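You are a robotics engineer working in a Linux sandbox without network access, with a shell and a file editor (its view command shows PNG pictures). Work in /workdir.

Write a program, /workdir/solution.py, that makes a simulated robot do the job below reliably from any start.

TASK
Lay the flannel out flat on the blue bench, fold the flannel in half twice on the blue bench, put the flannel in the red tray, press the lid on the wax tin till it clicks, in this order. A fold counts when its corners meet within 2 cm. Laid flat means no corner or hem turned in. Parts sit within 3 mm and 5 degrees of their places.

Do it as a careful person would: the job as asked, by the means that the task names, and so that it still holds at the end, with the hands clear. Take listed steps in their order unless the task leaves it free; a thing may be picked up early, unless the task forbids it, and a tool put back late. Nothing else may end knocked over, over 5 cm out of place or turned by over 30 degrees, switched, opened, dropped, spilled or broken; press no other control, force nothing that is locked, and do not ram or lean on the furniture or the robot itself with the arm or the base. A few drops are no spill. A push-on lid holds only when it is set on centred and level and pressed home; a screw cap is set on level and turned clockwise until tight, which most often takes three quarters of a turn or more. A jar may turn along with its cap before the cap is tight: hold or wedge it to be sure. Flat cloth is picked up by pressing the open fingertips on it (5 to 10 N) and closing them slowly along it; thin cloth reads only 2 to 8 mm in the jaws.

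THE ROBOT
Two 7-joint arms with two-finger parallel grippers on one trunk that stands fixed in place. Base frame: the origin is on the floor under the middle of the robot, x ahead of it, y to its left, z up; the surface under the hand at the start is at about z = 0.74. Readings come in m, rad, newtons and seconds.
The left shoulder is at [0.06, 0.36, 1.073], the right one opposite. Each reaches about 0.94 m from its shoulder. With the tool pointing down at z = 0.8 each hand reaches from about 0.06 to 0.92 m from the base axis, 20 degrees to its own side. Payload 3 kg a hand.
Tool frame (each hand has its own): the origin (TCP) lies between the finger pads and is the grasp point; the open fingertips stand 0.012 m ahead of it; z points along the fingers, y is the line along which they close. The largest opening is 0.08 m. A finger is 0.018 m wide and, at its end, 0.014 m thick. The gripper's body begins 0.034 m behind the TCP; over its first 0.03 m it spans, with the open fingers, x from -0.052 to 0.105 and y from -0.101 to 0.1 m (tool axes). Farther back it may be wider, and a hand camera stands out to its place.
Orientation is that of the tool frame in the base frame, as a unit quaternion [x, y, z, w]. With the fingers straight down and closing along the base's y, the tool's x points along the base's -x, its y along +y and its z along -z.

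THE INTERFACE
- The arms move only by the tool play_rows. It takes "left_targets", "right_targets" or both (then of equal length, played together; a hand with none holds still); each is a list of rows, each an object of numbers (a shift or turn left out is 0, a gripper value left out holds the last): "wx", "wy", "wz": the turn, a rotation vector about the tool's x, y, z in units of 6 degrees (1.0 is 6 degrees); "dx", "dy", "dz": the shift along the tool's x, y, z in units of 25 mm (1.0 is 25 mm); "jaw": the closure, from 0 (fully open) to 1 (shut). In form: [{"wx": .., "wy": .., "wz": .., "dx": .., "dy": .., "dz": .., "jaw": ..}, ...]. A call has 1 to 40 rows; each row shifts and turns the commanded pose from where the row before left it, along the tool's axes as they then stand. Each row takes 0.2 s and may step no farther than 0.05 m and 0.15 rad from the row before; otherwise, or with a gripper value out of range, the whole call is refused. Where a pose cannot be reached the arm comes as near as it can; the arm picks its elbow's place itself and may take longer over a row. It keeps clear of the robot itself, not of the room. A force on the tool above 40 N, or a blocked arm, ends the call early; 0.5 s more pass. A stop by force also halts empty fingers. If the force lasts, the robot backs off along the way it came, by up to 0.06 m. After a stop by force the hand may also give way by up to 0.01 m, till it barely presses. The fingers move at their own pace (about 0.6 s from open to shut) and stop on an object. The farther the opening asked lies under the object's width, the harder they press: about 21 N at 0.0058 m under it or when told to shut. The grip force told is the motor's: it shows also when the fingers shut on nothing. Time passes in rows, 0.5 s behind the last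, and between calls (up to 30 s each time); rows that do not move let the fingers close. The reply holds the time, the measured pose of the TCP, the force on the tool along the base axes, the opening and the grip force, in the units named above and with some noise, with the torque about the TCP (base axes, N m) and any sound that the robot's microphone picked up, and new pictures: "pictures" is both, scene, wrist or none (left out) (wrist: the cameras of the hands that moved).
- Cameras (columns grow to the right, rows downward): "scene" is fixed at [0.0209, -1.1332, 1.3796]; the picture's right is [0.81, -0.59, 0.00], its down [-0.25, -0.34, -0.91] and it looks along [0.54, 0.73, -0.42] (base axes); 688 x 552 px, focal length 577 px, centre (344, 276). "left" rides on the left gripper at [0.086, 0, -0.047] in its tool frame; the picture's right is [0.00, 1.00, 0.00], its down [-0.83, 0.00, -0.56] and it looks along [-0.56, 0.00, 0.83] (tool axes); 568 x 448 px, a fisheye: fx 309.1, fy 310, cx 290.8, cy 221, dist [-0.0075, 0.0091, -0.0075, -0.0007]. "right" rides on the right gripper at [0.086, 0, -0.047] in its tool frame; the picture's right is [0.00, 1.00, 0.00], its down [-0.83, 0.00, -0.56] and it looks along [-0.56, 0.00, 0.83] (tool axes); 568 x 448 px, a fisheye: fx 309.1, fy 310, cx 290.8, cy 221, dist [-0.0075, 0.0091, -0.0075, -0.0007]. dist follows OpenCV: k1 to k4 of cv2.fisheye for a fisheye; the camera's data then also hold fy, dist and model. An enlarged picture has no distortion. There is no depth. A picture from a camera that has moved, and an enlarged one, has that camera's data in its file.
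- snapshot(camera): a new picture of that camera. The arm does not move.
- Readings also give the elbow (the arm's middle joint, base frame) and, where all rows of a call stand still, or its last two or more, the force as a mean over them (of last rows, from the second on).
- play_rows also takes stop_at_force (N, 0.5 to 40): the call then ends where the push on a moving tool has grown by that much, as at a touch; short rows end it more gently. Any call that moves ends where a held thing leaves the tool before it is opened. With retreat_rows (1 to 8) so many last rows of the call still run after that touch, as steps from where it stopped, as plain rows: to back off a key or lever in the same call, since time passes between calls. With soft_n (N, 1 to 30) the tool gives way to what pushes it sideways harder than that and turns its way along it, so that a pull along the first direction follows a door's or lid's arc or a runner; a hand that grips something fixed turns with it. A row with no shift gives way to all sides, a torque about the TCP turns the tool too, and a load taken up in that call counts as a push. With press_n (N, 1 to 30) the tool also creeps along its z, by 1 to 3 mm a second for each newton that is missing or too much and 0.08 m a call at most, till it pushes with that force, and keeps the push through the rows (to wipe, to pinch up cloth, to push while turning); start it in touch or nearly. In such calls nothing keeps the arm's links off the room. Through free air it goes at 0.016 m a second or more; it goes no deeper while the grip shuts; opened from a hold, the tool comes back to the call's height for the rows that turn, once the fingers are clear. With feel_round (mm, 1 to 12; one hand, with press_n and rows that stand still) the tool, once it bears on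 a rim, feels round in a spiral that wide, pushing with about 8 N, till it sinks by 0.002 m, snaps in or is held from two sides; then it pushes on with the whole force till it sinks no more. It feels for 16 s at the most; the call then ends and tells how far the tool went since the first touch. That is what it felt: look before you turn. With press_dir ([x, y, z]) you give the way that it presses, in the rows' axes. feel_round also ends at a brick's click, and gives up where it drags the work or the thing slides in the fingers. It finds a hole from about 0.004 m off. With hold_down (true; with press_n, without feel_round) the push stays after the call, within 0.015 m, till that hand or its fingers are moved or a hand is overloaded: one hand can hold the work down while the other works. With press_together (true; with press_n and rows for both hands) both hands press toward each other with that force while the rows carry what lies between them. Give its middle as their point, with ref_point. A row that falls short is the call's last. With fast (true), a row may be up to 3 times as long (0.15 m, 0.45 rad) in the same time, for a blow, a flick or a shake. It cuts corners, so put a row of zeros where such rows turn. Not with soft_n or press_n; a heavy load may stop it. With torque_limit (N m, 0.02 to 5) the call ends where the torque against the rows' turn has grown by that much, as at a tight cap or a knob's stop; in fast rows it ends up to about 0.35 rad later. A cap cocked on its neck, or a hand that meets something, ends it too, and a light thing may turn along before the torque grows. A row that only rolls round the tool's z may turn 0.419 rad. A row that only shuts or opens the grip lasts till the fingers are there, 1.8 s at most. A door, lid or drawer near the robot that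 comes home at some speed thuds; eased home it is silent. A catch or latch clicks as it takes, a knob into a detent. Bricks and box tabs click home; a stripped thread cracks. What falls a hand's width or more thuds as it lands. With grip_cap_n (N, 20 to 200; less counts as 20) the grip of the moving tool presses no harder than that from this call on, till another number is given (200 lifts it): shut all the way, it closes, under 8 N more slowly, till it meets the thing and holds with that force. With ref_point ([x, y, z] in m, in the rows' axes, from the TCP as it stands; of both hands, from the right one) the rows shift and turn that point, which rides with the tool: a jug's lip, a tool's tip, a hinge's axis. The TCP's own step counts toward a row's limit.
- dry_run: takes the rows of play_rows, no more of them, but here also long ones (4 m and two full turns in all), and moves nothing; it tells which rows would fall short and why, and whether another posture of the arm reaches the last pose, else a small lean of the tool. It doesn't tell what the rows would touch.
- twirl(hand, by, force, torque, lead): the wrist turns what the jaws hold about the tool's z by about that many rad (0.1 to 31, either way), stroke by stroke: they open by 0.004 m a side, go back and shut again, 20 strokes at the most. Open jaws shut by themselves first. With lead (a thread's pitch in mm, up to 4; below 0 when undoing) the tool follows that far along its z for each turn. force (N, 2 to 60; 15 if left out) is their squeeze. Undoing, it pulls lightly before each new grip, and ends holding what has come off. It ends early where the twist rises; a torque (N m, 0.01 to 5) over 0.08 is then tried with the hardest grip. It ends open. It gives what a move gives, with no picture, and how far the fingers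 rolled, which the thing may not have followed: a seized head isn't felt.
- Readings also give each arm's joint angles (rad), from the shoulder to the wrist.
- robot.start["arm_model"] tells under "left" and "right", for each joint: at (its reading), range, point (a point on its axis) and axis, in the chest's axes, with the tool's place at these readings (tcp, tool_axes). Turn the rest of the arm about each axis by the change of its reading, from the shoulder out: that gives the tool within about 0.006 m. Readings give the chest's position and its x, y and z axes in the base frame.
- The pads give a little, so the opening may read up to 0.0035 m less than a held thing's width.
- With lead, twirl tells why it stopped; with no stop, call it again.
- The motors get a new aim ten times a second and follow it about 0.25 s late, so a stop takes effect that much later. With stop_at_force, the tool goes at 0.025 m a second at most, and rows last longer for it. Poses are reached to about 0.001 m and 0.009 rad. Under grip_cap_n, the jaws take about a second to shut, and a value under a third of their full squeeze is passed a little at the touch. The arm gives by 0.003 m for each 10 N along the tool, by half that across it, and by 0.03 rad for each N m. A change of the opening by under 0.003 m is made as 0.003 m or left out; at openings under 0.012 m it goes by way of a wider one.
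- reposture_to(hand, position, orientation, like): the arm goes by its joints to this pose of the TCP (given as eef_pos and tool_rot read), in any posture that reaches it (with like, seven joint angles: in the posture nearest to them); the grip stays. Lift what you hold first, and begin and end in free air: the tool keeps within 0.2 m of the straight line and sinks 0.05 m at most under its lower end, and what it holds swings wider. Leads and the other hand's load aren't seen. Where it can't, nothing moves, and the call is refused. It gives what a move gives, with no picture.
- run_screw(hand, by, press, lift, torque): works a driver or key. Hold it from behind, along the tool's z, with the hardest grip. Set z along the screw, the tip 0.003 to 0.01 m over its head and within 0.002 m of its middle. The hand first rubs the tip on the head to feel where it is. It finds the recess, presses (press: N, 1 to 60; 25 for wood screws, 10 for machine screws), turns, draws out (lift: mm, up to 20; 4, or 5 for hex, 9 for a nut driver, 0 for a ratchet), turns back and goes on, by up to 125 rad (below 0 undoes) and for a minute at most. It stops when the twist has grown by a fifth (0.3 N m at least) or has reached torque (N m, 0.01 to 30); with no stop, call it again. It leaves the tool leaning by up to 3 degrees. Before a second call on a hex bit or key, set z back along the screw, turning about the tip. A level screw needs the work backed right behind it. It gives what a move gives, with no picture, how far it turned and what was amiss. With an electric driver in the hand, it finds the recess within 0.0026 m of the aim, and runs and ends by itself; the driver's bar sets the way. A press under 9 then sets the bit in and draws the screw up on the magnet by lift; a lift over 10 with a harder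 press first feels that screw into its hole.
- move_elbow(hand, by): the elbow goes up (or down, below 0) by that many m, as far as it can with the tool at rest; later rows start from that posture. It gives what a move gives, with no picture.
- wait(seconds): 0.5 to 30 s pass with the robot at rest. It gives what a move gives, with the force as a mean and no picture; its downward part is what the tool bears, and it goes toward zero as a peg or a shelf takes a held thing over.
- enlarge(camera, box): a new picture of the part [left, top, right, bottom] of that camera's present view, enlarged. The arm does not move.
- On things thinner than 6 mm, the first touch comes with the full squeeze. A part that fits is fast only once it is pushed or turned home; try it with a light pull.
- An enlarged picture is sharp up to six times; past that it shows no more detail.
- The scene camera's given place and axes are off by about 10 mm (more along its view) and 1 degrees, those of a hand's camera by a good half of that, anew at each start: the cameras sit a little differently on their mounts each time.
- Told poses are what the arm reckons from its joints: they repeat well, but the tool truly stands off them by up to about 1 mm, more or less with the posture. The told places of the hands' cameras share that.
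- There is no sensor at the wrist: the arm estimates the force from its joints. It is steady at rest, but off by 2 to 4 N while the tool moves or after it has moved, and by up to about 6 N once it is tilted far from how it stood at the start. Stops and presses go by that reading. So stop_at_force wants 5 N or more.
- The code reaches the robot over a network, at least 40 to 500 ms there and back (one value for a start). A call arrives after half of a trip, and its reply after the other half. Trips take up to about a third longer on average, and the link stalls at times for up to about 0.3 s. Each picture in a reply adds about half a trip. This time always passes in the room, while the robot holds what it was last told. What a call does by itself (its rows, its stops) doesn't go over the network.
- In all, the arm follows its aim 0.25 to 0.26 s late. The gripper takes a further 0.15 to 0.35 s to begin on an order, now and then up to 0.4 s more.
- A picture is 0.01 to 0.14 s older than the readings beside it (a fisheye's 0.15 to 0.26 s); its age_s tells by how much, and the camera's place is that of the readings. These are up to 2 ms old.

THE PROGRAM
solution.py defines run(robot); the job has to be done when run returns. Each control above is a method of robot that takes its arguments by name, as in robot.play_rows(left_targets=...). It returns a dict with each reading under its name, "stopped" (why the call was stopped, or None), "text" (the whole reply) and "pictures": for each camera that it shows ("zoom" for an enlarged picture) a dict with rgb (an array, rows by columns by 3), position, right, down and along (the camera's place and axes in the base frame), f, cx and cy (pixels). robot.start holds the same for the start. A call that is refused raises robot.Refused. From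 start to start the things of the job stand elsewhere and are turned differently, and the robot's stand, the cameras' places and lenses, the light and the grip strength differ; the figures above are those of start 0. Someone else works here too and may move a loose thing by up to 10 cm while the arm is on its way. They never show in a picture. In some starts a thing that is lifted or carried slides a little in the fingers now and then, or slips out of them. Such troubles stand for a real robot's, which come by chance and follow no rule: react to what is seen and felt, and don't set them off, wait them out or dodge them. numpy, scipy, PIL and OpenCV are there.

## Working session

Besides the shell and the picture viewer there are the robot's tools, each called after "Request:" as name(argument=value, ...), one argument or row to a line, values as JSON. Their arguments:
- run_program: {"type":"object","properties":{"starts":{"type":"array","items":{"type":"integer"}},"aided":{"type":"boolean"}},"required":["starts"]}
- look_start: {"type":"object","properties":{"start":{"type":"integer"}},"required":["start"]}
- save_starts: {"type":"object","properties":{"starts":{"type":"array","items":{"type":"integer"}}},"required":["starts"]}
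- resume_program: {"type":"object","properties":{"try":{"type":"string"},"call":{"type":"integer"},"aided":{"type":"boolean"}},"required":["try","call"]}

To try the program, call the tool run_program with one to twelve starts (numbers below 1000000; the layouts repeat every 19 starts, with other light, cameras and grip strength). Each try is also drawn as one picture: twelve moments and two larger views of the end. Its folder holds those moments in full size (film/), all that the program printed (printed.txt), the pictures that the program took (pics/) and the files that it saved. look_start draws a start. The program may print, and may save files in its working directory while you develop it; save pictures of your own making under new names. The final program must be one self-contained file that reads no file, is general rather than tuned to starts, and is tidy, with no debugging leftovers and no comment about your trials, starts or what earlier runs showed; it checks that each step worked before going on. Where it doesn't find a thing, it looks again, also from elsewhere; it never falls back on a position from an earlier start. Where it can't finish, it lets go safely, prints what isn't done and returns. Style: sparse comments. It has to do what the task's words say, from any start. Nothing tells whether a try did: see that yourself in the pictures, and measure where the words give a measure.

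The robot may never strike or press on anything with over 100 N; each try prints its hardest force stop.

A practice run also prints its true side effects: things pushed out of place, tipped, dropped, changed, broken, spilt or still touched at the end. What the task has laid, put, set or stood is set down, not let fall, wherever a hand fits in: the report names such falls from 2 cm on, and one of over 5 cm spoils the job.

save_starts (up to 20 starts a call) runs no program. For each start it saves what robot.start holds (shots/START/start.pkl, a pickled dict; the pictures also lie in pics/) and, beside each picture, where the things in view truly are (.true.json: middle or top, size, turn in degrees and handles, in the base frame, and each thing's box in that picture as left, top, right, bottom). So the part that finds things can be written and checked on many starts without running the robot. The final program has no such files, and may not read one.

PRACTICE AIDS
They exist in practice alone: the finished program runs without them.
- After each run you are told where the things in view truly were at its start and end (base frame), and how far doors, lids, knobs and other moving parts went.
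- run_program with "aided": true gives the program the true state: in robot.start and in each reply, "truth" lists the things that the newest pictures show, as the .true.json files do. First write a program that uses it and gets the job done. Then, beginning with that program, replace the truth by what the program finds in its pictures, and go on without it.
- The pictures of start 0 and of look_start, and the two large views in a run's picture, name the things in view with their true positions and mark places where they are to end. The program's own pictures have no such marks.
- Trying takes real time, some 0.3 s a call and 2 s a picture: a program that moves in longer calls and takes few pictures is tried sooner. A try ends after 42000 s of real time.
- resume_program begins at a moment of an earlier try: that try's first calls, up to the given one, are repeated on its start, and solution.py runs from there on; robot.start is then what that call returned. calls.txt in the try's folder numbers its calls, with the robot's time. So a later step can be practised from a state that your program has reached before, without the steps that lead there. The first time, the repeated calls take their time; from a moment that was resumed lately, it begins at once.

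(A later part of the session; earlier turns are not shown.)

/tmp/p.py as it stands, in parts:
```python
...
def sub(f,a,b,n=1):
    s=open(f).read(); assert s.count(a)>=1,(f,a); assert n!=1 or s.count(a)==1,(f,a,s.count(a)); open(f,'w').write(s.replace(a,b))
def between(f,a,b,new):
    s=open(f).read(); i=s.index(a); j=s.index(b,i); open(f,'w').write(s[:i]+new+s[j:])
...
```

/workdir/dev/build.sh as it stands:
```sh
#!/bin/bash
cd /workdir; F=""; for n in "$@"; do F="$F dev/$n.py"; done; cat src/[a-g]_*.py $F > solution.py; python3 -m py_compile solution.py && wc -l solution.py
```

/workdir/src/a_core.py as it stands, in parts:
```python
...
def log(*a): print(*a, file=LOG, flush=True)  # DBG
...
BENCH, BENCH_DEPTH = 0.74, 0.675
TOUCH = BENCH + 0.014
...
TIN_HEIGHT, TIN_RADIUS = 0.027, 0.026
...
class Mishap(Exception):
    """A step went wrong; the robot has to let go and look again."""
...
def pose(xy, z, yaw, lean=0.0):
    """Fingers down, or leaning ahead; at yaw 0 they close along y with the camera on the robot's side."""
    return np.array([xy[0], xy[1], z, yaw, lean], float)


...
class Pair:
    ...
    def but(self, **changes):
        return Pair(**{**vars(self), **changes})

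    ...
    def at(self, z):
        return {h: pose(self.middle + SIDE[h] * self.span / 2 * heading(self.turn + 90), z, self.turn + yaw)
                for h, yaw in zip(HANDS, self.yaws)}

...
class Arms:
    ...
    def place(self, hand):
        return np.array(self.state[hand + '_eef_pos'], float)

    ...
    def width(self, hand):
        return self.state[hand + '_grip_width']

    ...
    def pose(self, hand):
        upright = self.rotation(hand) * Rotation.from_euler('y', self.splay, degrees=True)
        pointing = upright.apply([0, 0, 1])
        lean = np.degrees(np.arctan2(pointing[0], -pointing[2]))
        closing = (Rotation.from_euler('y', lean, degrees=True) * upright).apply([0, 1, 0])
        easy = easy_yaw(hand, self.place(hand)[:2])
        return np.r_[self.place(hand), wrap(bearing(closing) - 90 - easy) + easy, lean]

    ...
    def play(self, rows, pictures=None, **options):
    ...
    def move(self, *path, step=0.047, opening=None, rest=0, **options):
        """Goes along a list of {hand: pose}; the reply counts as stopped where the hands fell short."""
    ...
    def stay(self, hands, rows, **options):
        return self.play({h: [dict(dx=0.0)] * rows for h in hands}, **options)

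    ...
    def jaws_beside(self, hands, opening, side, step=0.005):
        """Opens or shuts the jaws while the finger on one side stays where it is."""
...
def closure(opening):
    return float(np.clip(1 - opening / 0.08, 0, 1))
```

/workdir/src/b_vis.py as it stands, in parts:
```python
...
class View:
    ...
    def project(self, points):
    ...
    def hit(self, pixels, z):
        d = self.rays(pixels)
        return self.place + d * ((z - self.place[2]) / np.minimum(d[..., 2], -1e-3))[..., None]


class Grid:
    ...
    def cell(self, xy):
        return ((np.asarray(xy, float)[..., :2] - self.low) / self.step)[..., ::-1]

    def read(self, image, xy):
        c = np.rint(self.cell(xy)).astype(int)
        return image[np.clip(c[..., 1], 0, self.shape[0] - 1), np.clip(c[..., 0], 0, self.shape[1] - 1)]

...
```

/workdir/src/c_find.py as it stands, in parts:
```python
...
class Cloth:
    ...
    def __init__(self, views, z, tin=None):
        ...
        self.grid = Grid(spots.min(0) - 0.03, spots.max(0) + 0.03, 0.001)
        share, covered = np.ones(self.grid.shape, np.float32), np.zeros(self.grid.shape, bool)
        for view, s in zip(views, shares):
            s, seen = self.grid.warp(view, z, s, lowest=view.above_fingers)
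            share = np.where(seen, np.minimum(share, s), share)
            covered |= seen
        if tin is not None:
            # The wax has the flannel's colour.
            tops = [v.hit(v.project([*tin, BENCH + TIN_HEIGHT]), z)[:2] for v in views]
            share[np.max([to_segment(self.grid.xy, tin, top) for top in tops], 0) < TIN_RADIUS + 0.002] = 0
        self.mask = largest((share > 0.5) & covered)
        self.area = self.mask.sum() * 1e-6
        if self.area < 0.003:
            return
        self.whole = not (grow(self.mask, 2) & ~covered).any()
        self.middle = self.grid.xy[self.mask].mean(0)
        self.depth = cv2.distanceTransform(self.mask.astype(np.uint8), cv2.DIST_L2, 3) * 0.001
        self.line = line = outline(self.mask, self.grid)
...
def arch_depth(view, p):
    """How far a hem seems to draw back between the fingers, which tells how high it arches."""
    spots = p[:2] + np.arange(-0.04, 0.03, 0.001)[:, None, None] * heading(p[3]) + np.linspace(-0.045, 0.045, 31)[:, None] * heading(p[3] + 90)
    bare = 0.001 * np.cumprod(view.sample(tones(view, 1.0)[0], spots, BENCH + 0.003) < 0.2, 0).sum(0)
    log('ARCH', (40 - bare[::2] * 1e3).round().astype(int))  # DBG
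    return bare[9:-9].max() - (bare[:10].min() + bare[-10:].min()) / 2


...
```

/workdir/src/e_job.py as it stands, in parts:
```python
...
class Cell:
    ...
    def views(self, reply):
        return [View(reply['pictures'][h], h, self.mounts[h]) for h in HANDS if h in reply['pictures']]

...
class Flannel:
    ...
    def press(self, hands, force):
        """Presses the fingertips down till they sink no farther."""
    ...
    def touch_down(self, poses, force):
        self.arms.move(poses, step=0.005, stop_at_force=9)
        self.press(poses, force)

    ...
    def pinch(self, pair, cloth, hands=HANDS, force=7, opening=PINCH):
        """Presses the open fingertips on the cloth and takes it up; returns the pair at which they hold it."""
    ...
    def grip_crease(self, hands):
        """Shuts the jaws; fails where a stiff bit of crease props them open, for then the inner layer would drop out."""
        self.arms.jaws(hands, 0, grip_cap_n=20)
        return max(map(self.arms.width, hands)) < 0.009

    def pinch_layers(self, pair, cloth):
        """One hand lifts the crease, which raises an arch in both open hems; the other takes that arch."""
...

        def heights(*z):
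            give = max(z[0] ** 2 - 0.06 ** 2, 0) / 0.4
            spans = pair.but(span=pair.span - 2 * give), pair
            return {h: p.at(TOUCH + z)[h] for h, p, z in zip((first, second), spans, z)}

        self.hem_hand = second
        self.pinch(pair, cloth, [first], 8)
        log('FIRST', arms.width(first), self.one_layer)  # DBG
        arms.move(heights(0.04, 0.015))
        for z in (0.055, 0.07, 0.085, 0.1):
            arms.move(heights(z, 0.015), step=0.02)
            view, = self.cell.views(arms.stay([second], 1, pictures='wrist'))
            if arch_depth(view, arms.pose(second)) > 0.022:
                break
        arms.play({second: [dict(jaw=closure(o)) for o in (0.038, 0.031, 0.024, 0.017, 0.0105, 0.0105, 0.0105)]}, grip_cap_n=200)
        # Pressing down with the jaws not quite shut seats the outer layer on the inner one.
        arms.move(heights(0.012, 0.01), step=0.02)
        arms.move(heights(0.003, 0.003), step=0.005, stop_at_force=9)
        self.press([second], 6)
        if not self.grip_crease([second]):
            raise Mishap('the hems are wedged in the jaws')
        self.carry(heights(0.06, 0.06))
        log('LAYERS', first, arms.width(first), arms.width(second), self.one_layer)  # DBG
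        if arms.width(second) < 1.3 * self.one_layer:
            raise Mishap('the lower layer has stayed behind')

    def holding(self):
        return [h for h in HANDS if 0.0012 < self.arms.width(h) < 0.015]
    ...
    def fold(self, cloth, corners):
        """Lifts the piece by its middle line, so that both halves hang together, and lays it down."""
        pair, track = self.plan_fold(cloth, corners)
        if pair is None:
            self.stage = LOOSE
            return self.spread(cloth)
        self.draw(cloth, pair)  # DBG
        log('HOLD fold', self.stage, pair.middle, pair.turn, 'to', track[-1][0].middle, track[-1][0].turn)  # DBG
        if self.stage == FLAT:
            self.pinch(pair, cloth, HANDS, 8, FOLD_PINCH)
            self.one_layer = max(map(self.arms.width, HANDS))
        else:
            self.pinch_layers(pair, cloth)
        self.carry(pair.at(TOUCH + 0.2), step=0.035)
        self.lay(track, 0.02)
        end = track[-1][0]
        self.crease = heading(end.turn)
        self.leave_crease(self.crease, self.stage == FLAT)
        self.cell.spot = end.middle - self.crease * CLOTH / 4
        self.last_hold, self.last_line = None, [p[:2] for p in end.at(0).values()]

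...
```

```bash
cd /workdir; cat src/f_lid* src/g_run*; cat dev/u0.py dev/u1.py dev/m1.py; cat /tmp/p.py
```

```text
# ---------------------------------------------------------------- the lid

class Lid:
    HAND = 'right'
    GRIP = BENCH + 0.0145
    CARRY = GRIP + TIN_HEIGHT + 0.018
    SEATED = GRIP + TIN_HEIGHT - 0.0075

    def __init__(self, cell):
        self.cell, self.arms, self.bench = cell, cell.arms, cell.bench
        self.yaw = 0.0

    def over(self, xy, z, **options):
        return self.arms.move({self.HAND: pose(xy, z, self.yaw)}, **options)

    def view(self, xy, z):
        return self.cell.views(self.over(xy, z, rest=2, pictures='wrist'))[0]

    def height(self):
        return self.arms.place(self.HAND)[2]

    def holding(self):
        return abs(self.arms.width(self.HAND) - 2 * LID_RADIUS) < 0.005

    def park(self):
        self.arms.move(*self.cell.route(Pair([0.42, -0.05], 0, 0.7, [0, 0]), 1.0), opening=0.08)

    def locate(self, name, find, z):
        """A thing's middle, from two opposite views, in which the camera's errors cancel."""
        near = getattr(self.bench, name)
        for _ in range(3 if near is not None else 0):
            easy, found = easy_yaw(self.HAND, near), []
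            for self.yaw in sorted((easy - 90, easy + 90), key=lambda yaw: abs(yaw - self.yaw)):
                found.append(find(self.view(near, z + 0.09), near, z))
            seen = [circle[:2] for circle in found if circle is not None]
            if not seen:
                break
            before, near = near, np.mean(seen, 0)
            log('FOUND', name, seen, near, {k: o['centre'] for k, o in self.arms.truth.items() if 'wax' in k})  # DBG
            if len(seen) == 2 and norm(seen[0] - seen[1]) < 0.012 and norm(near - before) < 0.02:
                setattr(self.bench, name, near)
                return near
        setattr(self.bench, name, None)
        self.cell.find_things()
        self.park()
        raise Mishap(f'the {name} is not to be seen')

    def in_hand(self, view):
        """The lid's ring in the tool's axes, as (x, y, radius), or None."""
        tcp = self.arms.place(self.HAND)
        circle = find_lid(view, tcp[:2], tcp[2] - self.GRIP + BENCH + LID_HEIGHT, 0.035)
        if circle is not None:
            return np.r_[self.arms.rotation(self.HAND).inv().apply([*(circle[:2] - tcp[:2]), 0])[:2], circle[2]]

    def pick_up(self, lid, tin):
        """Grips the lid; returns how it lies in the fingers."""
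        easy = easy_yaw(self.HAND, (lid + tin) / 2)
        self.yaw = easy + wrap(bearing(lid - tin) - easy, 180)
        circle = find_lid(self.view(lid, BENCH + 0.07), lid, BENCH + LID_HEIGHT)
        if circle is None or norm(circle[:2] - lid) > 0.007:
            raise Mishap('the lid has moved')
        self.over(lid, self.GRIP + 0.018)
        if self.over(lid, self.GRIP, stop_at_force=9)['stopped']:
            raise Mishap('something is in the way of the fingers')
        self.arms.jaws([self.HAND], 0, grip_cap_n=35)
        ring = self.in_hand(self.view(lid, self.GRIP + 0.002))
        if not self.holding() or ring is None or norm(ring[:2]) > 0.012:
            raise Mishap('the grip on the lid is off')
        return ring

    def check_grip(self, view, ring):
        now = self.in_hand(view) if self.holding() else None
        log('INHAND', ring, now)  # DBG
        if now is None or norm(now[:2] - ring[:2]) > 0.0012 or abs(now[2] - ring[2]) > 0.0004:
            raise Mishap('the lid has slipped')

    def set_on(self, lid, tin, ring):
        self.over(lid, self.CARRY)
        view = self.view(tin + 0.06 * heading(self.yaw), self.CARRY)
        self.check_grip(view, ring)
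        circle = find_tin(view, tin, BENCH + TIN_HEIGHT)
        if circle is None or norm(circle[:2] - tin) > 0.008:
            raise Mishap('the tin has moved')
        self.check_grip(self.view(tin, self.CARRY - 0.008), ring)
        self.over(tin, self.SEATED, step=0.003, stop_at_force=6)
        self.arms.stay([self.HAND], 4, press_n=7)
        if self.holding() and self.height() > self.SEATED + 0.002:
            self.arms.stay([self.HAND], 6, press_n=8, feel_round=3)
        if not self.holding() or self.height() > self.SEATED + 0.002:
            raise Mishap('the lid does not go on')

    def press_home(self):
        """Presses till it clicks: first in the grip, then with the shut fingers on its middle."""
        arms, hands = self.arms, [self.HAND]
        middle = arms.place(self.HAND)[:2]
        for force in (18, 30):
            if not arms.clicked:
                arms.stay(hands, 6, press_n=force)
        arms.jaws(hands, 0.075)
        self.over(middle, self.CARRY)
        if not arms.clicked:
            arms.jaws(hands, 0)
            self.over(middle, self.SEATED + 0.008, stop_at_force=9)
            arms.stay(hands, 8, press_n=30)
            if not arms.clicked:
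                arms.play({self.HAND: [dict(dz=0.04)] * 8})
            self.over(middle, self.CARRY)
            arms.jaws(hands, 0.08)

    def let_go(self):
        """Puts the lid back where it lay, if it is still held."""
        if self.arms.width(self.HAND) < 0.07:
            if self.holding():
                self.over(self.arms.place(self.HAND), self.CARRY + 0.01 if self.height() > self.GRIP + 0.01 else self.height())
                self.over(self.bench.lid, self.height())
                self.over(self.bench.lid, self.GRIP, stop_at_force=6)
            self.arms.jaws([self.HAND], 0.08)
        self.over(self.arms.place(self.HAND), max(self.height(), HOVER))

    def undone(self):
        return STEPS[-1:]

    def do(self):
        self.park()
        for _ in range(8):
            try:
                tin = self.locate('tin', find_tin, BENCH + TIN_HEIGHT)
                lid = self.locate('lid', find_lid, BENCH + LID_HEIGHT)
                ring = self.pick_up(lid, tin)
                self.arms.clicked = False
                self.set_on(lid, tin, ring)
                break
            except Mishap as mishap:
                log('MISHAP', mishap)  # DBG
                trouble = mishap
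                self.let_go()
        else:
            raise GiveUp(trouble)
        self.press_home()
        top = BENCH + TIN_HEIGHT + 0.003
        if find_lid(self.view(tin, top + 0.09), tin, top) is None or not self.arms.clicked:
            raise GiveUp('the lid has not clicked home')
        log('LID DONE', {k: (o['centre'], o['tilt']) for k, o in self.arms.truth.items() if 'wax' in k})  # DBG
        self.park()


def run(robot):
    cell = Cell(robot)
    job = None
    try:
        cell.begin()
        for kind in (Flannel, Lid):
            job = kind(cell)
            job.do()
    except (GiveUp, Mishap) as trouble:
        print(f'Stopped: {trouble}. Not done: {", ".join(job.undone() if job else STEPS)}.')
        with suppress(GiveUp, Mishap):
            if job:
                job.let_go()
            cell.arms.move(*cell.route(cell.arms.pair(), LOOK))
    else:
        print('The flannel lies folded in the tray and the lid has clicked home.')
CASES = {
    511.0: ({'left': [0.002096902525896011, 0.003214903339905844, -0.000764001648668621, -0.0027455203903695223, 0.003816023138534971, 0.004880886792830289], 'right': [-7.066510919769405e-05, -0.005739530485016853, -0.005798413244165768, 0.007738918754822976, -0.0007805904430140849, -0.0019757779676720395]}, 0.262, [0.452, 0.27999999999999997], [0.41600000000000004, -0.296], [0.514, -0.376]),
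    222.9: ({'left': [0.00362349790392426, 0.004333135042024277, -0.004432688015197944, -0.00538248149354023, -0.0016760938762020263, 0.007527238929861832], 'right': [0.0008124834370772266, -0.0019848135866269807, 0.0006566134502221184, -0.0018035777718039712, 0.0025183368537074584, -0.005610371803021871]}, 0.358, [0.548, 0.22800000000000004], [0.46599999999999997, -0.47], [0.48, -0.27799999999999997]),
}
def setup(robot):
    cell = Cell(robot)
    key = min(CASES, key=lambda t: abs(t - robot.start['t']))
    m, edge, tray, tin, lid = CASES[key]
    cell.mounts = {h: np.array(v) for h, v in m.items()}
    cell.bench = b = Bench(edge); b.tray, b.tin, b.lid = (np.array(tray), 0), np.array(tin), np.array(lid); b.map_room()
    pickle.dump((cell.mounts, BENCH, b.edge, b.tray, b.tin, b.lid), open('cal.pkl', 'wb'))
    arms = cell.arms
    arms.splay = round(np.degrees(np.arccos(-arms.rotation('left').apply([0, 0, 1])[2])) / 3) * 3
    return key, cell, Flannel(cell), arms


def run(robot):
    key, cell, f, arms = setup(robot)
    print('splay', arms.splay)
    try:
        if key == 511.0:
            pair = Pair([0.4081, -0.0584], -86.54, 0.148, [-90, 90])
            f.stage, f.crease, f.one_layer = HALF, heading(4), 0.0025
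            f.pinch = lambda *a: None
            f.plan_fold = lambda *a: (pair, f.folding_track(pair.but(middle=[0.466, 0], turn=0)))
            f.draw = lambda *a: None
            f.fold(None, None)
            del f.draw
        else:
            f.stage, f.crease, f.one_layer, f.hem_hand = QUARTER, heading(0), 0.0025, 'right'
            now = arms.pair(); pair = now.but(middle=now.middle + 0.0135 * heading(now.turn))
            print(f.grip_crease(HANDS))
            arms.move(pair.at(TOUCH + 0.013), step=0.01)
            f.leave_crease(heading(pair.turn), True)
    except Mishap as m:
        print('mishap', m); f.let_go()
    for _ in range(1 + (key != 511.0)):
        arms.splay = 0
        cloth = cell.survey(0.008); corners = f.take_stock(cloth); f.draw(cloth); print('stage', f.stage)
        if key != 511.0 and f.stage == QUARTER:
            try:
                f.step(cloth, corners)
            except Mishap as m:
                print('mishap', m); f.let_go()
    print(*[l[:140] for l in open('log.txt') if l.startswith(('ARCH', 'LAYERS', 'SHAPE', 'CREASE'))])
_step = Flannel.step
def _limited(self, cloth, corners):
    if self.arms.state['t'] > (580 if self.stage == LOOSE else 680):
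        self.draw(cloth)
        raise GiveUp('out of practice time')
    _step(self, cloth, corners)
Flannel.step = _limited
import re
def sub(f,a,b,n=1):
    s=open(f).read(); assert s.count(a)>=1,(f,a); assert n!=1 or s.count(a)==1,(f,a,s.count(a)); open(f,'w').write(s.replace(a,b))
def between(f,a,b,new):
    s=open(f).read(); i=s.index(a); j=s.index(b,i); open(f,'w').write(s[:i]+new+s[j:])
A,C,D,E='src/a_core.py','src/c_find.py','src/d_plan.py','src/e_job.py'
```

```bash
cd /workdir; cp -r src tmp/src_v9; cat > /tmp/e1.py <<'EOF'
exec(open('/tmp/p.py').read())
sub(C,"""            tops = [v.hit(v.project([*tin, BENCH + TIN_HEIGHT]), z)[:2] for v in views]
""","""            tops = [tin + (tin - v.place[:2]) * (BENCH + TIN_HEIGHT - z) / (v.place[2] - BENCH - TIN_HEIGHT) for v in views]
""")
between(E,"        def heights(*z):\n","        arms.play({second: [dict(jaw","""        def heights(*z):
            return {h: pair.at(TOUCH + z)[h] for h, z in zip((first, second), z)}

        self.hem_hand = second
        self.pinch(pair, cloth, [first], 8)
        log('FIRST', arms.width(first), self.one_layer)  # DBG
        arms.move(heights(0.04, 0.015))
        for _ in range(4):
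            arms.move(heights(0.055, 0.015), step=0.02)
            view, = self.cell.views(arms.stay([second], 1, pictures='wrist'))
            if arch_depth(view, arms.pose(second)) > 0.022:
                break
            pair = pair.but(middle=pair.middle + 0.02 * self.crease)
""")
sub(E,"""            raise Mishap('the lower layer has stayed behind')
""","""            raise Mishap('the lower layer has stayed behind')
        return pair
""")
sub(E,"            self.pinch_layers(pair, cloth)\n","            pair = self.pinch_layers(pair, cloth)\n")
EOF
python3 /tmp/e1.py; dev/build.sh u0 u1; ls -d runs/* tries/* 2>/dev/null | tail -3; ls
```

```text
1829 solution.py
runs/046_start94
runs/047_start93
runs/048_start82
__pycache__
dev
mont.py
pics
runs
shots
solution.py
src
start0
tmp
```

Request:
resume_program(
  try="046_start93",
  call=218,
  aided=true,
)

```text
start 93: the program ran to its end; ended at 540 s after 16 calls; force stops 0; side effects: none; picture: runs/049_start93/film.png
truly, at the start (base frame, m): flannel middle [0.447, -0.098, 0.76], its own corners [[0.473, -0.087, 0.741], [0.549, -0.155, 0.741], [0.458, -0.193, 0.741], [0.312, -0.019, 0.741]], 34% lying open; blue bench top [0.598, -0.15, 0.74], turned -90.0 degrees; red tray top [0.45, 0.28, 0.744], turned -90.0 degrees; wax tin middle [0.416, -0.295, 0.753], turned 72.0 degrees; wax tin lid middle [0.515, -0.375, 0.746], turned -102.0 degrees; red tray middle [0.45, 0.28, 0.755], turned -90.0 degrees
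truly, at the end (base frame, m): flannel middle [0.435, -0.055, 0.747], its own corners [[0.375, -0.196, 0.741], [0.353, 0.073, 0.75], [0.36, 0.088, 0.741], [0.384, -0.203, 0.75]], 41% lying open; blue bench top [0.598, -0.15, 0.74], turned -90.0 degrees; red tray top [0.45, 0.28, 0.744], turned -90.0 degrees; wax tin middle [0.416, -0.295, 0.753], turned 72.0 degrees; wax tin lid middle [0.515, -0.375, 0.746], turned -102.0 degrees; red tray middle [0.45, 0.28, 0.755], turned -90.0 degrees
splay 9
mishap the lower layer has stayed behind
stage -1
ARCH [ 0  1  1 -1 -4 -8 -8 -6 -5 -6 -7 -7 -3  1  2  1]
 ARCH [  2   2   2   1  -3  -9 -13 -21 -11 -12 -11  -6   0   2   2   0]
 LAYERS left 0.0032 0.0023 0.0025
 SHAPE 2 off [ 0.1204 -0.003   0.0839 -0.0014] stray 0.0135 blunt 0.0151 skew 0.0015 area 0.401 [[0.349, 0.082], [0.367, -0.203], [0.526, -0. SHAPE 1 off [-0.0446 -0.003  -0.0811 -0.0014] stray 0.0135 blunt 0.0151 skew 0.0015 area 0.401 [[0.349, 0.082], [0.367, -0.203], [0.526, -0. SHAPE 0 off [-0.0446 -0.168  -0.0811 -0.1664] stray 0.0135 blunt 0.0151 skew 0.0015 area 0.401 [[0.349, 0.082], [0.367, -0.203], [0.526, -0.
```

```bash
cd /workdir; ls runs/049_start93/pics; cut -c1-220 runs/049_start93/log.txt | head -40; cat dev/vw.py | head -40
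```

```text
263_right.json
263_right.png
265_right.json
265_right.png
275_left.json
275_left.png
275_right.json
275_right.png
HOLD fold 1 [ 0.4081 -0.0584] -86.54 to [0.466 0.   ] 0
FIRST 0.0032 0.0025
#1 play_rows t=512.2 real=12.5 stop=None l:[   0.4821   -0.0539    0.7942 -176.7934    0.0493] F[0.3, 0.6, 0.5] w0.0032 g21.3 r:[ 0.334  -0.0632  0.769   3.4474 -0.043 ] F[-1.5, 0.6, -0.7] w0.0452 g0.1
#2 play_rows t=513.1 real=8.3 stop=None l:[   0.482    -0.0541    0.8081 -176.3151    0.046 ] F[0.9, 0.1, 0.8] w0.0032 g21.3 r:[ 0.3349 -0.0626  0.7692  3.4474 -0.043 ] F[-1.6, -1.0, -0.8] w0.0452 g0.0
#3 play_rows t=514.0 real=9.5 stop=None l:[   0.4819   -0.0543    0.8083 -176.3151    0.046 ] F[0.1, 0.1, 1.1] w0.0032 g21.5 r:[ 0.3348 -0.0625  0.7692  3.4474 -0.043 ] F[-1.6, -1.1, -0.7] w0.0452 g0.2 [ 0.2  0.7  0.6  2
    TRUE [[0.37, -0.22, 0.746], [0.35, 0.096, 0.752], [0.35, 0.099, 0.741], [0.366, -0.217, 0.746]] 0.45 0.812
ARCH [ 0  1  1 -1 -4 -8 -8 -6 -5 -6 -7 -7 -3  1  2  1]
#4 play_rows t=515.1 real=10.7 stop=None l:[   0.5022   -0.0523    0.8089 -176.3151    0.046 ] F[-0.1, -0.3, 1.4] w0.0032 g21.5 r:[ 0.3542 -0.0616  0.769   3.4474 -0.043 ] F[-0.2, 0.2, -0.4] w0.0452 g0.1
#5 play_rows t=516.0 real=9.1 stop=None l:[   0.5022   -0.0524    0.8089 -176.7844    0.0525] F[-0.2, -0.6, 1.8] w0.0032 g21.3 r:[ 0.3538 -0.0618  0.7689  3.4474 -0.043 ] F[-0.4, 0.6, 0.0] w0.0452 g0.1 [ 0.2  0.7  0.6  1
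    TRUE [[0.38, -0.211, 0.746], [0.365, 0.093, 0.752], [0.365, 0.096, 0.741], [0.376, -0.207, 0.746]] 0.43 0.812
ARCH [  2   2   2   1  -3  -9 -13 -21 -11 -12 -11  -6   0   2   2   0]
#6 play_rows t=520.0 real=33.6 stop=None l:[   0.5022   -0.0524    0.8089 -176.7844    0.0525] F[0.0, -0.6, 1.8] w0.0032 g21.2 r:[ 0.3538 -0.0618  0.7689  3.4474 -0.043 ] F[-0.4, 0.6, 0.1] w0.0101 g0.0
#7 play_rows t=521.5 real=16.4 stop=None l:[   0.5017   -0.0524    0.767  -176.4294    0.0462] F[-0.1, -0.5, 2.6] w0.0032 g21.2 r:[ 0.3548 -0.0616  0.7645  3.4474 -0.043 ] F[-1.1, -0.1, 1.0] w0.0101 g0.1
#8 play_rows t=522.7 real=15.8 stop=None l:[   0.5017   -0.0528    0.7573 -176.4297   -0.068 ] F[1.2, -0.3, 4.3] w0.0032 g21.4 r:[ 0.3537 -0.0614  0.7566  3.4474 -0.043 ] F[-0.4, 0.6, 2.1] w0.0101 g0.0
    TORQUE [-0.06, 0.18, -0.03] [-0.09, 0.02, 0.01]
#9 play_rows t=524.0 real=18.0 stop=None l:[   0.5016   -0.0527    0.7573 -176.4297   -0.068 ] F[1.2, -0.3, 4.7] w0.0032 g21.7 r:[ 0.3536 -0.0614  0.7557  3.4471  0.0713] F[-0.2, -0.3, 4.5] w0.0101 g0.0
    TORQUE [-0.07, 0.17, -0.03] [-0.08, 0.1, 0.04]
#10 play_rows t=525.3 real=18.7 stop=None l:[   0.5016   -0.0527    0.7573 -176.4297   -0.068 ] F[1.1, -0.4, 4.7] w0.0032 g21.4 r:[ 0.3538 -0.0615  0.7555  3.4471  0.0713] F[-0.9, -0.6, 6.0] w0.0101 g0.0
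    TORQUE [-0.06, 0.15, -0.04] [-0.02, 0.06, 0.01]
#11 play_rows t=526.5 real=17.4 stop=None l:[   0.5016   -0.0527    0.7573 -176.4297   -0.068 ] F[1.2, -0.2, 4.5] w0.0032 g21.8 r:[ 0.3538 -0.0615  0.7557  3.4557  0.1821] F[-1.4, -0.2, 6.2] w0.0023 g20.8
    TORQUE [-0.07, 0.16, -0.03] [-0.03, -0.01, 0.04]
#12 play_rows t=527.6 real=12.6 stop=None l:[   0.5015   -0.0522    0.8128 -176.3155   -0.0683] F[1.1, -0.7, 0.2] w0.0032 g21.1 r:[ 0.3541 -0.061   0.8124  3.4471  0.0713] F[-0.5, 1.1, -1.7] w0.0023 g21.4
LAYERS left 0.0032 0.0023 0.0025
#13 play_rows t=530.1 real=24.8 stop=None l:[   0.5024   -0.0526    0.767  -176.4294    0.0462] F[0.0, 0.3, 2.2] w0.0032 g21.4 r:[ 0.3547 -0.0615  0.7675  3.3326  0.1852] F[0.9, -0.3, 3.5] w0.0023 g20.9
#14 play_rows t=533.0 real=25.3 stop=None l:[   0.5021   -0.0525    0.7664 -176.808    -0.0802] F[1.1, 0.2, 1.3] w0.045 g0.1 r:[ 0.3548 -0.0617  0.768   3.456   0.0678] F[-0.4, -1.4, -1.3] w0.0448 g0.1
#15 play_rows t=537.4 real=23.0 stop=None l:[  0.5498   0.0412   1.0791 -89.8381  -0.0807] F[1.2, -0.1, 1.4] w0.045 g0.0 r:[ 0.5499 -0.2599  1.0772 90.081   0.    ] F[-1.8, -0.1, -0.8] w0.0448 g0.1 [-0.7  0.5  1.5  1.9 -
    TRUE [[0.375, -0.196, 0.741], [0.353, 0.073, 0.75], [0.36, 0.088, 0.741], [0.384, -0.203, 0.75]] 0.41 0.784
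TRAY 0.09 [0.448 0.274] 0
TRAYFIT 0.020
#16 reposture_to t=539.7 real=4.1 stop=None l:[  0.55     0.0409   1.079  -89.6763  -0.1612] F[0.7, 0.1, 1.5] w0.045 g0.0 r:[ 0.5497 -0.2599  1.0772 90.      0.    ] F[0.5, 0.2, 0.3] w0.0448 g0.1 [-0.5  0.3  1.2  1.9 -0.
SHAPE 2 off [ 0.1204 -0.003   0.0839 -0.0014] stray 0.0135 blunt 0.0151 skew 0.0015 area 0.401 [[0.349, 0.082], [0.367, -0.203], [0.526, -0.176], [0.512, 0.073]]
SHAPE 1 off [-0.0446 -0.003  -0.0811 -0.0014] stray 0.0135 blunt 0.0151 skew 0.0015 area 0.401 [[0.349, 0.082], [0.367, -0.203], [0.526, -0.176], [0.512, 0.073]]
SHAPE 0 off [-0.0446 -0.168  -0.0811 -0.1664] stray 0.0135 blunt 0.0151 skew 0.0015 area 0.401 [[0.349, 0.082], [0.367, -0.203], [0.526, -0.176], [0.512, 0.073]]
"""vw.py RUN first last [hands] [box]: pictures taken between two calls."""
from ld import *
d=glob.glob('/workdir/runs/'+sys.argv[1]+'*')[0]; a,b=int(sys.argv[2]),int(sys.argv[3]); hands=[h for h in HANDS if h[0] in (sys.argv[4] if len(sys.argv)>4 else 'lr')]
box=eval(sys.argv[5]) if len(sys.argv)>5 else (134,60,434,400); cols=[]; last=None
for l,fs,true in events(d):
    if l.startswith('#') and fs is not last:
        last=fs; n=int(l[1:].split()[0])
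        if a<=n<=b and fs:
            ims=[cv2.imread(fs[h])[box[1]:box[3],box[0]:box[2]].copy() for h in hands if h in fs]
            cv2.putText(ims[0],str(n),(4,16),0,.6,(255,255,255),2)
            if len(ims)==len(hands): cols.append(np.vstack(ims))
im=np.hstack(cols); f=min(2,1500/im.shape[1]); cv2.imwrite(os.environ.get('O','/workdir/tmp/m.png'),cv2.resize(im,None,fx=f,fy=f,interpolation=cv2.INTER_CUBIC))
```

```bash
cd /workdir; python3 -c "
import cv2,numpy as np
ims=[cv2.imread('runs/049_start93/pics/%d_right.png'%n)[60:400,134:434] for n in (263,265)]
cv2.imwrite('tmp/m.png',cv2.resize(np.hstack(ims),None,fx=2,fy=2,interpolation=cv2.INTER_CUBIC))"; grep -h "LAYERS" runs/04[0-6]*/log.txt | awk '{print ($4>1.3*$5)?"ok":"FAIL"}' | sort | uniq -c; grep -H "LAYERS" runs/04[3-6]*/log.txt
```

```text
      4 FAIL
     17 ok
runs/044_start38/log.txt:LAYERS left 0.004 0.0059 0.0026
runs/045_start58/log.txt:LAYERS left 0.003 0.0051 0.0025
runs/045_start58/log.txt:LAYERS left 0.0041 0.0041 0.0028
runs/045_start59/log.txt:LAYERS left 0.0023 0.0046 0.0025
runs/045_start59/log.txt:LAYERS left 0.0036 0.0044 0.0023
runs/045_start60/log.txt:LAYERS left 0.0031 0.005 0.0025
runs/045_start63/log.txt:LAYERS left 0.0032 0.005 0.0026
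runs/045_start66/log.txt:LAYERS left 0.003 0.0042 0.0027
runs/045_start74/log.txt:LAYERS left 0.0032 0.0049 0.0026
runs/046_start76/log.txt:LAYERS left 0.003 0.0046 0.0027
runs/046_start78/log.txt:LAYERS left 0.003 0.0023 0.0027
runs/046_start79/log.txt:LAYERS left 0.0032 0.0049 0.0027
runs/046_start80/log.txt:LAYERS left 0.0036 0.0134 0.0025
runs/046_start80/log.txt:LAYERS left 0.0036 0.0048 0.0025
runs/046_start82/log.txt:LAYERS left 0.004 0.005 0.0025
runs/046_start88/log.txt:LAYERS left 0.0042 0.0055 0.0027
runs/046_start90/log.txt:LAYERS left 0.0036 0.0025 0.0022
runs/046_start92/log.txt:LAYERS left 0.0033 0.005 0.0025
runs/046_start93/log.txt:LAYERS left 0.0032 0.0023 0.0025
runs/046_start93/log.txt:LAYERS left 0.004 0.0023 0.0025
runs/046_start94/log.txt:LAYERS left 0.0035 0.0049 0.0024
```

View /workdir/tmp/m.png

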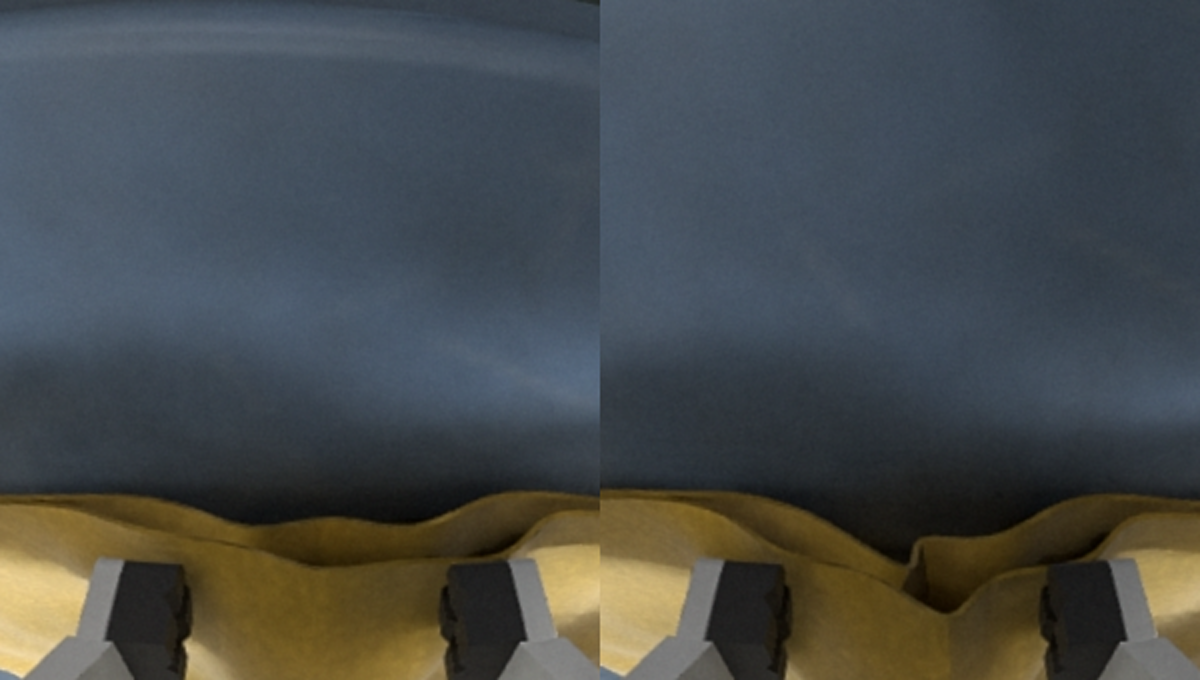

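```bash
cd /workdir; sed -i 's/arms.pose(second)) > 0.022:/arms.pose(second)) > 0.034:/' src/e_job.py; python3 - <<'EOF'
exec(open('/tmp/p.py').read())
between(E,"        for _ in range(4):\n            arms.move(heights(0.055","        arms.play({second: [dict(jaw","""        for drag in (0, 0.02, 0.02, 0.02):
            pair = pair.but(middle=pair.middle + drag * self.crease)
            arms.move(heights(0.055, 0.015), step=0.02)
            view, = self.cell.views(arms.stay([second], 1, pictures='wrist'))
            if arch_depth(view, arms.pose(second)) > 0.034:
                break
""")
EOF
dev/build.sh u0 u1
```

```text
1829 solution.py
```

Request:
resume_program(
  try="046_start93",
  call=218,
  aided=true,
)

```text
start 93: the program ran to its end; ended at 544 s after 20 calls; force stops 0; side effects: none; picture: runs/050_start93/film.png
truly, at the start (base frame, m): flannel middle [0.447, -0.098, 0.76], its own corners [[0.473, -0.087, 0.741], [0.549, -0.155, 0.741], [0.458, -0.193, 0.741], [0.312, -0.019, 0.741]], 34% lying open; blue bench top [0.598, -0.15, 0.74], turned -90.0 degrees; red tray top [0.45, 0.28, 0.744], turned -90.0 degrees; wax tin middle [0.416, -0.295, 0.753], turned 72.0 degrees; wax tin lid middle [0.515, -0.375, 0.746], turned -102.0 degrees; red tray middle [0.45, 0.28, 0.755], turned -90.0 degrees
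truly, at the end (base frame, m): flannel middle [0.472, -0.053, 0.746], its own corners [[0.41, -0.2, 0.747], [0.398, 0.081, 0.75], [0.402, 0.093, 0.741], [0.406, -0.199, 0.747]], 42% lying open; blue bench top [0.598, -0.15, 0.74], turned -90.0 degrees; red tray top [0.45, 0.28, 0.744], turned -90.0 degrees; wax tin middle [0.416, -0.295, 0.753], turned 72.0 degrees; wax tin lid middle [0.515, -0.375, 0.746], turned -102.0 degrees; red tray middle [0.45, 0.28, 0.755], turned -90.0 degrees
splay 9
mishap the lower layer has stayed behind
stage -1
ARCH [-1  0  0 -2 -5 -9 -9 -7 -6 -7 -8 -7 -3  0  1  0]
 ARCH [  3   3   4   3  -1  -7 -13 -20 -10 -11  -8  -6   0   3   2   1]
 ARCH [  3   4   4   3  -1  -7 -14 -19 -16 -16 -13  -5   0   1   1  -1]
 ARCH [  6   6   6   5   2  -7 -15 -21 -14 -13  -7   0   3   3   2   0]
 LAYERS left 0.0032 0.0023 0.0025
 SHAPE 2 off [ 0.1244 -0.0023  0.0882 -0.004 ] stray 0.0117 blunt 0.0113 skew 0.0039 area 0.404 [[0.394, 0.088], [0.398, -0.201], [0.559, -0. SHAPE 1 off [-0.0406 -0.0023 -0.0768 -0.004 ] stray 0.0117 blunt 0.0113 skew 0.0039 area 0.404 [[0.394, 0.088], [0.398, -0.201], [0.559, -0. SHAPE 0 off [-0.0406 -0.1673 -0.0768 -0.169 ] stray 0.0117 blunt 0.0113 skew 0.0039 area 0.404 [[0.394, 0.088], [0.398, -0.201], [0.559, -0.
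```

```bash
cd /workdir; ls runs/050_start93/pics/*.png; cat dev/ld.py; python3 -c "
import cv2,numpy as np,glob
fs=sorted(glob.glob('runs/050_start93/pics/*_right.png'))[:4]
ims=[cv2.imread(f)[250:448,164:404] for f in fs]
cv2.imwrite('tmp/m.png',cv2.resize(np.vstack([np.hstack(ims[:2]),np.hstack(ims[2:])]),None,fx=2.5,fy=2.5,interpolation=cv2.INTER_CUBIC))"; grep -n -B16 "LAYERS" runs/046_start79/log.txt | cut -c1-150
```

```text
runs/050_start93/pics/263_right.png
runs/050_start93/pics/265_right.png
runs/050_start93/pics/267_right.png
runs/050_start93/pics/269_right.png
runs/050_start93/pics/279_left.png
runs/050_start93/pics/279_right.png
"""Loads the surveys of logged runs: for d, s in surveys('035')."""
import sys,re,glob,os,json,pickle,numpy as np,cv2
src=''.join(open(f).read() for f in sorted(glob.glob('/workdir/src/[a-g]_*.py'))).replace("LOG = open('log.txt', 'a')","LOG = open('/dev/null', 'a')")
exec(src,globals())
def picture(f):
    p=json.load(open(f[:-4]+'.json')); p['rgb']=cv2.imread(f)[...,::-1]; return p
def events(d):
    """Yields (line, newest picture files, newest true corners)."""
    nums=sorted({int(os.path.basename(f)[:3]) for f in glob.glob(d+'/pics/*t.json')})[1:]; k=-1; true=None; fs={}
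    for l in open(d+'/log.txt'):
        if l.startswith('#') and 'play_rows' in l and l.strip().endswith(']'):
            k+=1; fs={h:f'{d}/pics/{nums[k]:03d}_{h}.png' for h in HANDS if k<len(nums) and os.path.exists(f'{d}/pics/{nums[k]:03d}_{h}.png')}
        if 'TRUE' in l: true=np.array(eval(re.search(r'\[\[.*\]\]',l).group(0)))
        yield l,fs,true
def views_of(d,fs):
    m=pickle.load(open(d+'/cal.pkl','rb'))[0]; return [View(picture(f),h,m[h]) for h,f in fs.items()]
def surveys(*prefixes):
    for d in sorted(x for p in prefixes for x in glob.glob(f'/workdir/runs/{p}*')):
        if not os.path.exists(d+'/cal.pkl') or not os.path.exists(d+'/log.txt'): continue
        for l,fs,true in events(d):
            if l.startswith('STAGE') and len(l.split())>5: yield d,int(l.split()[1]),int(l.split()[3]),float(l.split()[-1]),fs,true
def short(d): return d.split('/')[-1][:3]+'_'+d.split('start')[1]
492-#244 play_rows t=560.3 real=22.2 stop=None l:[   0.6052   -0.1425    0.7736 -182.5568   -0.1668] F[0.4, -0.7, -0.7] w0.0032 g19.8 r:[ 0.4586 -0.13
493-FIRST 0.0032 0.0027
494-#245 play_rows t=561.5 real=22.8 stop=None l:[   0.6059   -0.143     0.794  -182.5307    0.0538] F[0.0, -0.7, -0.7] w0.0032 g20.1 r:[ 0.459  -0.13
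495-#246 play_rows t=562.5 real=13.6 stop=None l:[   0.6067   -0.142     0.8092 -182.5307    0.0538] F[1.3, -0.6, 0.5] w0.0032 g19.8 r:[ 0.4582 -0.135
496-#247 play_rows t=563.5 real=19.1 stop=None l:[   0.6066   -0.1423    0.8092 -182.5307    0.0538] F[1.2, -0.6, 0.8] w0.0032 g20.2 r:[ 0.4581 -0.135
497-    TRUE [[0.468, -0.29, 0.741], [0.485, 0.016, 0.745], [0.483, 0.015, 0.746], [0.488, -0.29, 0.753]] 0.43 0.814
498-#248 play_rows t=566.7 real=44.7 stop=None l:[   0.6066   -0.1423    0.8092 -182.5307    0.0538] F[1.2, -0.5, 0.8] w0.0032 g19.3 r:[ 0.4581 -0.135
499-#249 play_rows t=568.2 real=28.0 stop=None l:[   0.6068   -0.1431    0.7669 -182.9874    0.053 ] F[1.0, -0.6, 1.1] w0.0032 g20.3 r:[ 0.4583 -0.136
500-#250 play_rows t=569.6 real=28.5 stop=stopped in row 2 (left hand): the force on the tool changed by as much as was asked; the commanded pose now 
501-#251 play_rows t=571.0 real=20.0 stop=None l:[   0.6059   -0.144     0.7657 -182.5217    0.0513] F[0.8, 0.5, 3.8] w0.0032 g19.8 r:[ 0.4594 -0.1358
502-    TORQUE [0.09, -0.14, 0.04] [-0.11, 0.02, 0.06]
503-#252 play_rows t=572.5 real=26.1 stop=None l:[   0.6059   -0.1439    0.7657 -182.5217    0.0513] F[0.8, 0.5, 3.6] w0.0032 g19.5 r:[ 0.4593 -0.1358
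504-    TORQUE [0.09, -0.13, 0.04] [-0.1, 0.04, 0.05]
505-#253 play_rows t=574.4 real=34.2 stop=None l:[   0.6059   -0.1439    0.7657 -182.5217    0.0513] F[0.7, 0.5, 3.6] w0.0032 g20.3 r:[ 0.4596 -0.1359
506-    TORQUE [0.09, -0.14, 0.04] [-0.09, -0.01, 0.08]
507-#254 play_rows t=575.6 real=25.0 stop=None l:[   0.6058   -0.1418    0.8131 -182.5307    0.0538] F[0.5, -1.2, -1.2] w0.0032 g19.9 r:[ 0.4574 -0.13
508:LAYERS left 0.0032 0.0049 0.0027
```

View /workdir/tmp/m.png

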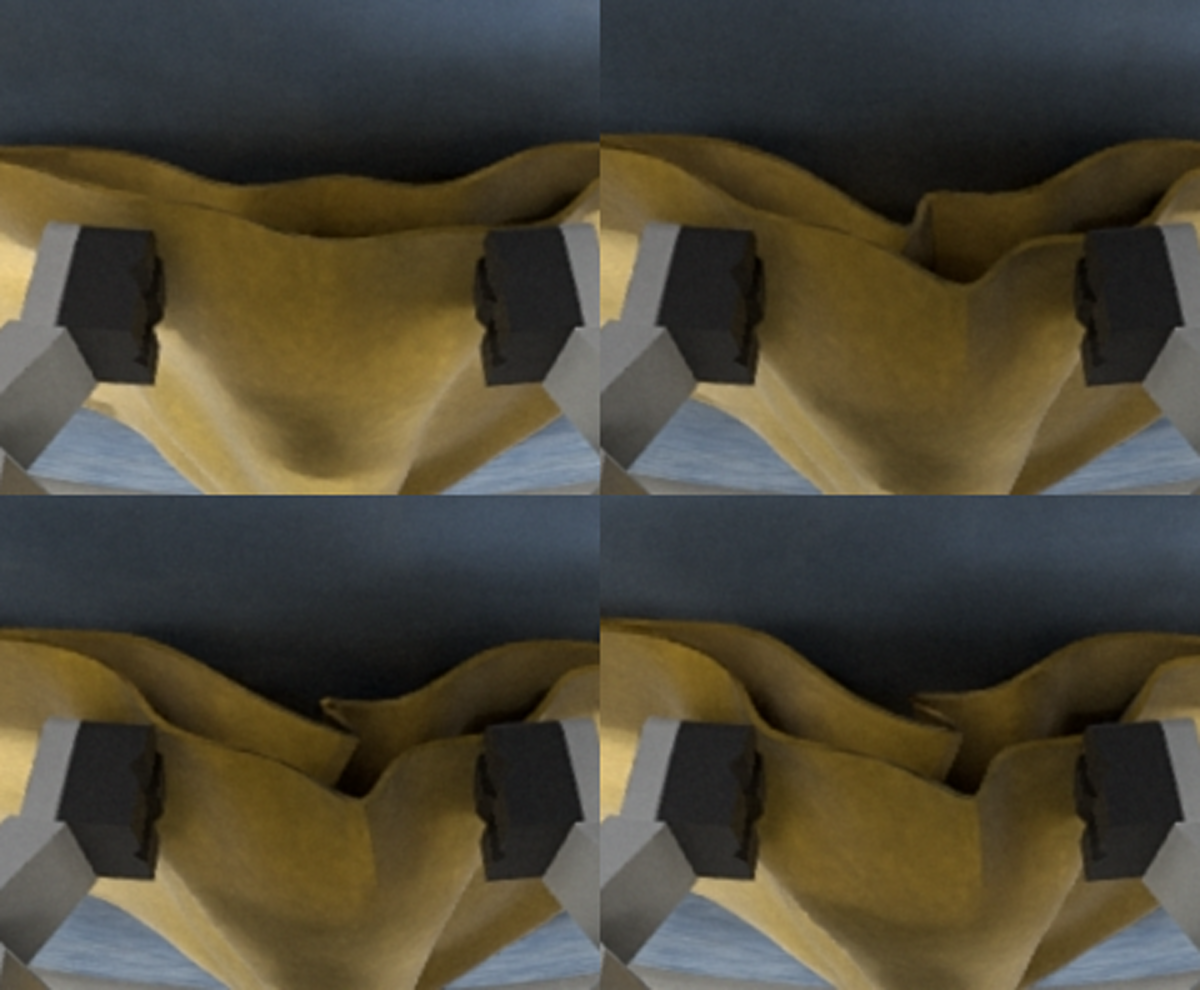

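```bash
cd /workdir; python3 - <<'EOF'
exec(open('/tmp/p.py').read())
between(E,"        for drag in (0, 0.02, 0.02, 0.02):","        if not self.grip_crease([second]):","""        arms.move(heights(0.055, 0.015), step=0.02)
        view, = self.cell.views(arms.stay([second], 1, pictures='wrist'))
        if arch_depth(view, arms.pose(second)) > 0.021:
            arms.play({second: [dict(jaw=closure(o)) for o in (0.038, 0.031, 0.024, 0.017, 0.0105, 0.0105, 0.0105)]}, grip_cap_n=200)
            # Pressing down with the jaws not quite shut seats the outer layer on the inner one.
            arms.move(heights(0.012, 0.01), step=0.02)
            arms.move(heights(0.003, 0.003), step=0.005, stop_at_force=9)
            self.press([second], 6)
        else:
            # Dragging puts a pleat into a lower hem that has stayed flat.
            pair = pair.but(middle=pair.middle + 0.025 * self.crease)
            arms.move(heights(0.055, 0.015), step=0.02)
            arms.stay([second], 1, pictures='wrist')  # DBG
            self.touch_down({second: pair.at(TOUCH)[second]}, 5)
            arms.stay([second], 1, pictures='wrist')  # DBG
            arms.jaws_beside([second], 0.0105, np.zeros(2), 0.006)
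            arms.stay([second], 1, pictures='wrist')  # DBG
""")
EOF
dev/build.sh u0 u1
```

```text
1835 solution.py
```

Request:
resume_program(
  try="046_start93",
  call=218,
  aided=true,
)

```text
start 93: the program ran to its end; ended at 536 s after 15 calls; force stops 0; side effects: none; picture: runs/051_start93/film.png
truly, at the start (base frame, m): flannel middle [0.447, -0.098, 0.76], its own corners [[0.473, -0.087, 0.741], [0.549, -0.155, 0.741], [0.458, -0.193, 0.741], [0.312, -0.019, 0.741]], 34% lying open; blue bench top [0.598, -0.15, 0.74], turned -90.0 degrees; red tray top [0.45, 0.28, 0.744], turned -90.0 degrees; wax tin middle [0.416, -0.295, 0.753], turned 72.0 degrees; wax tin lid middle [0.515, -0.375, 0.746], turned -102.0 degrees; red tray middle [0.45, 0.28, 0.755], turned -90.0 degrees
truly, at the end (base frame, m): flannel middle [0.443, -0.053, 0.745], its own corners [[0.386, -0.211, 0.744], [0.37, 0.096, 0.751], [0.374, 0.103, 0.741], [0.383, -0.209, 0.743]], 45% lying open; blue bench top [0.598, -0.15, 0.74], turned -90.0 degrees; red tray top [0.45, 0.28, 0.744], turned -90.0 degrees; wax tin middle [0.416, -0.295, 0.753], turned 72.0 degrees; wax tin lid middle [0.515, -0.375, 0.746], turned -102.0 degrees; red tray middle [0.45, 0.28, 0.755], turned -90.0 degrees
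splay 9
mishap the hems are wedged in the jaws
stage -1
ARCH [ -1   0   0  -2  -5  -9 -10  -8  -6  -8  -9  -8  -4   0   1   0]
 SHAPE 2 off [0.1425 0.0009 0.1027 0.0002] stray 0.0141 blunt 0.0154 skew 0.0042 area 0.436 [[0.361, 0.099], [0.37, -0.208], [0.535, -0.185], SHAPE 1 off [-0.0225  0.0009 -0.0623  0.0002] stray 0.0141 blunt 0.0154 skew 0.0042 area 0.436 [[0.361, 0.099], [0.37, -0.208], [0.535, -0.1 SHAPE 0 off [-0.0225 -0.1641 -0.0623 -0.1648] stray 0.0141 blunt 0.0154 skew 0.0042 area 0.436 [[0.361, 0.099], [0.37, -0.208], [0.535, -0.1
```

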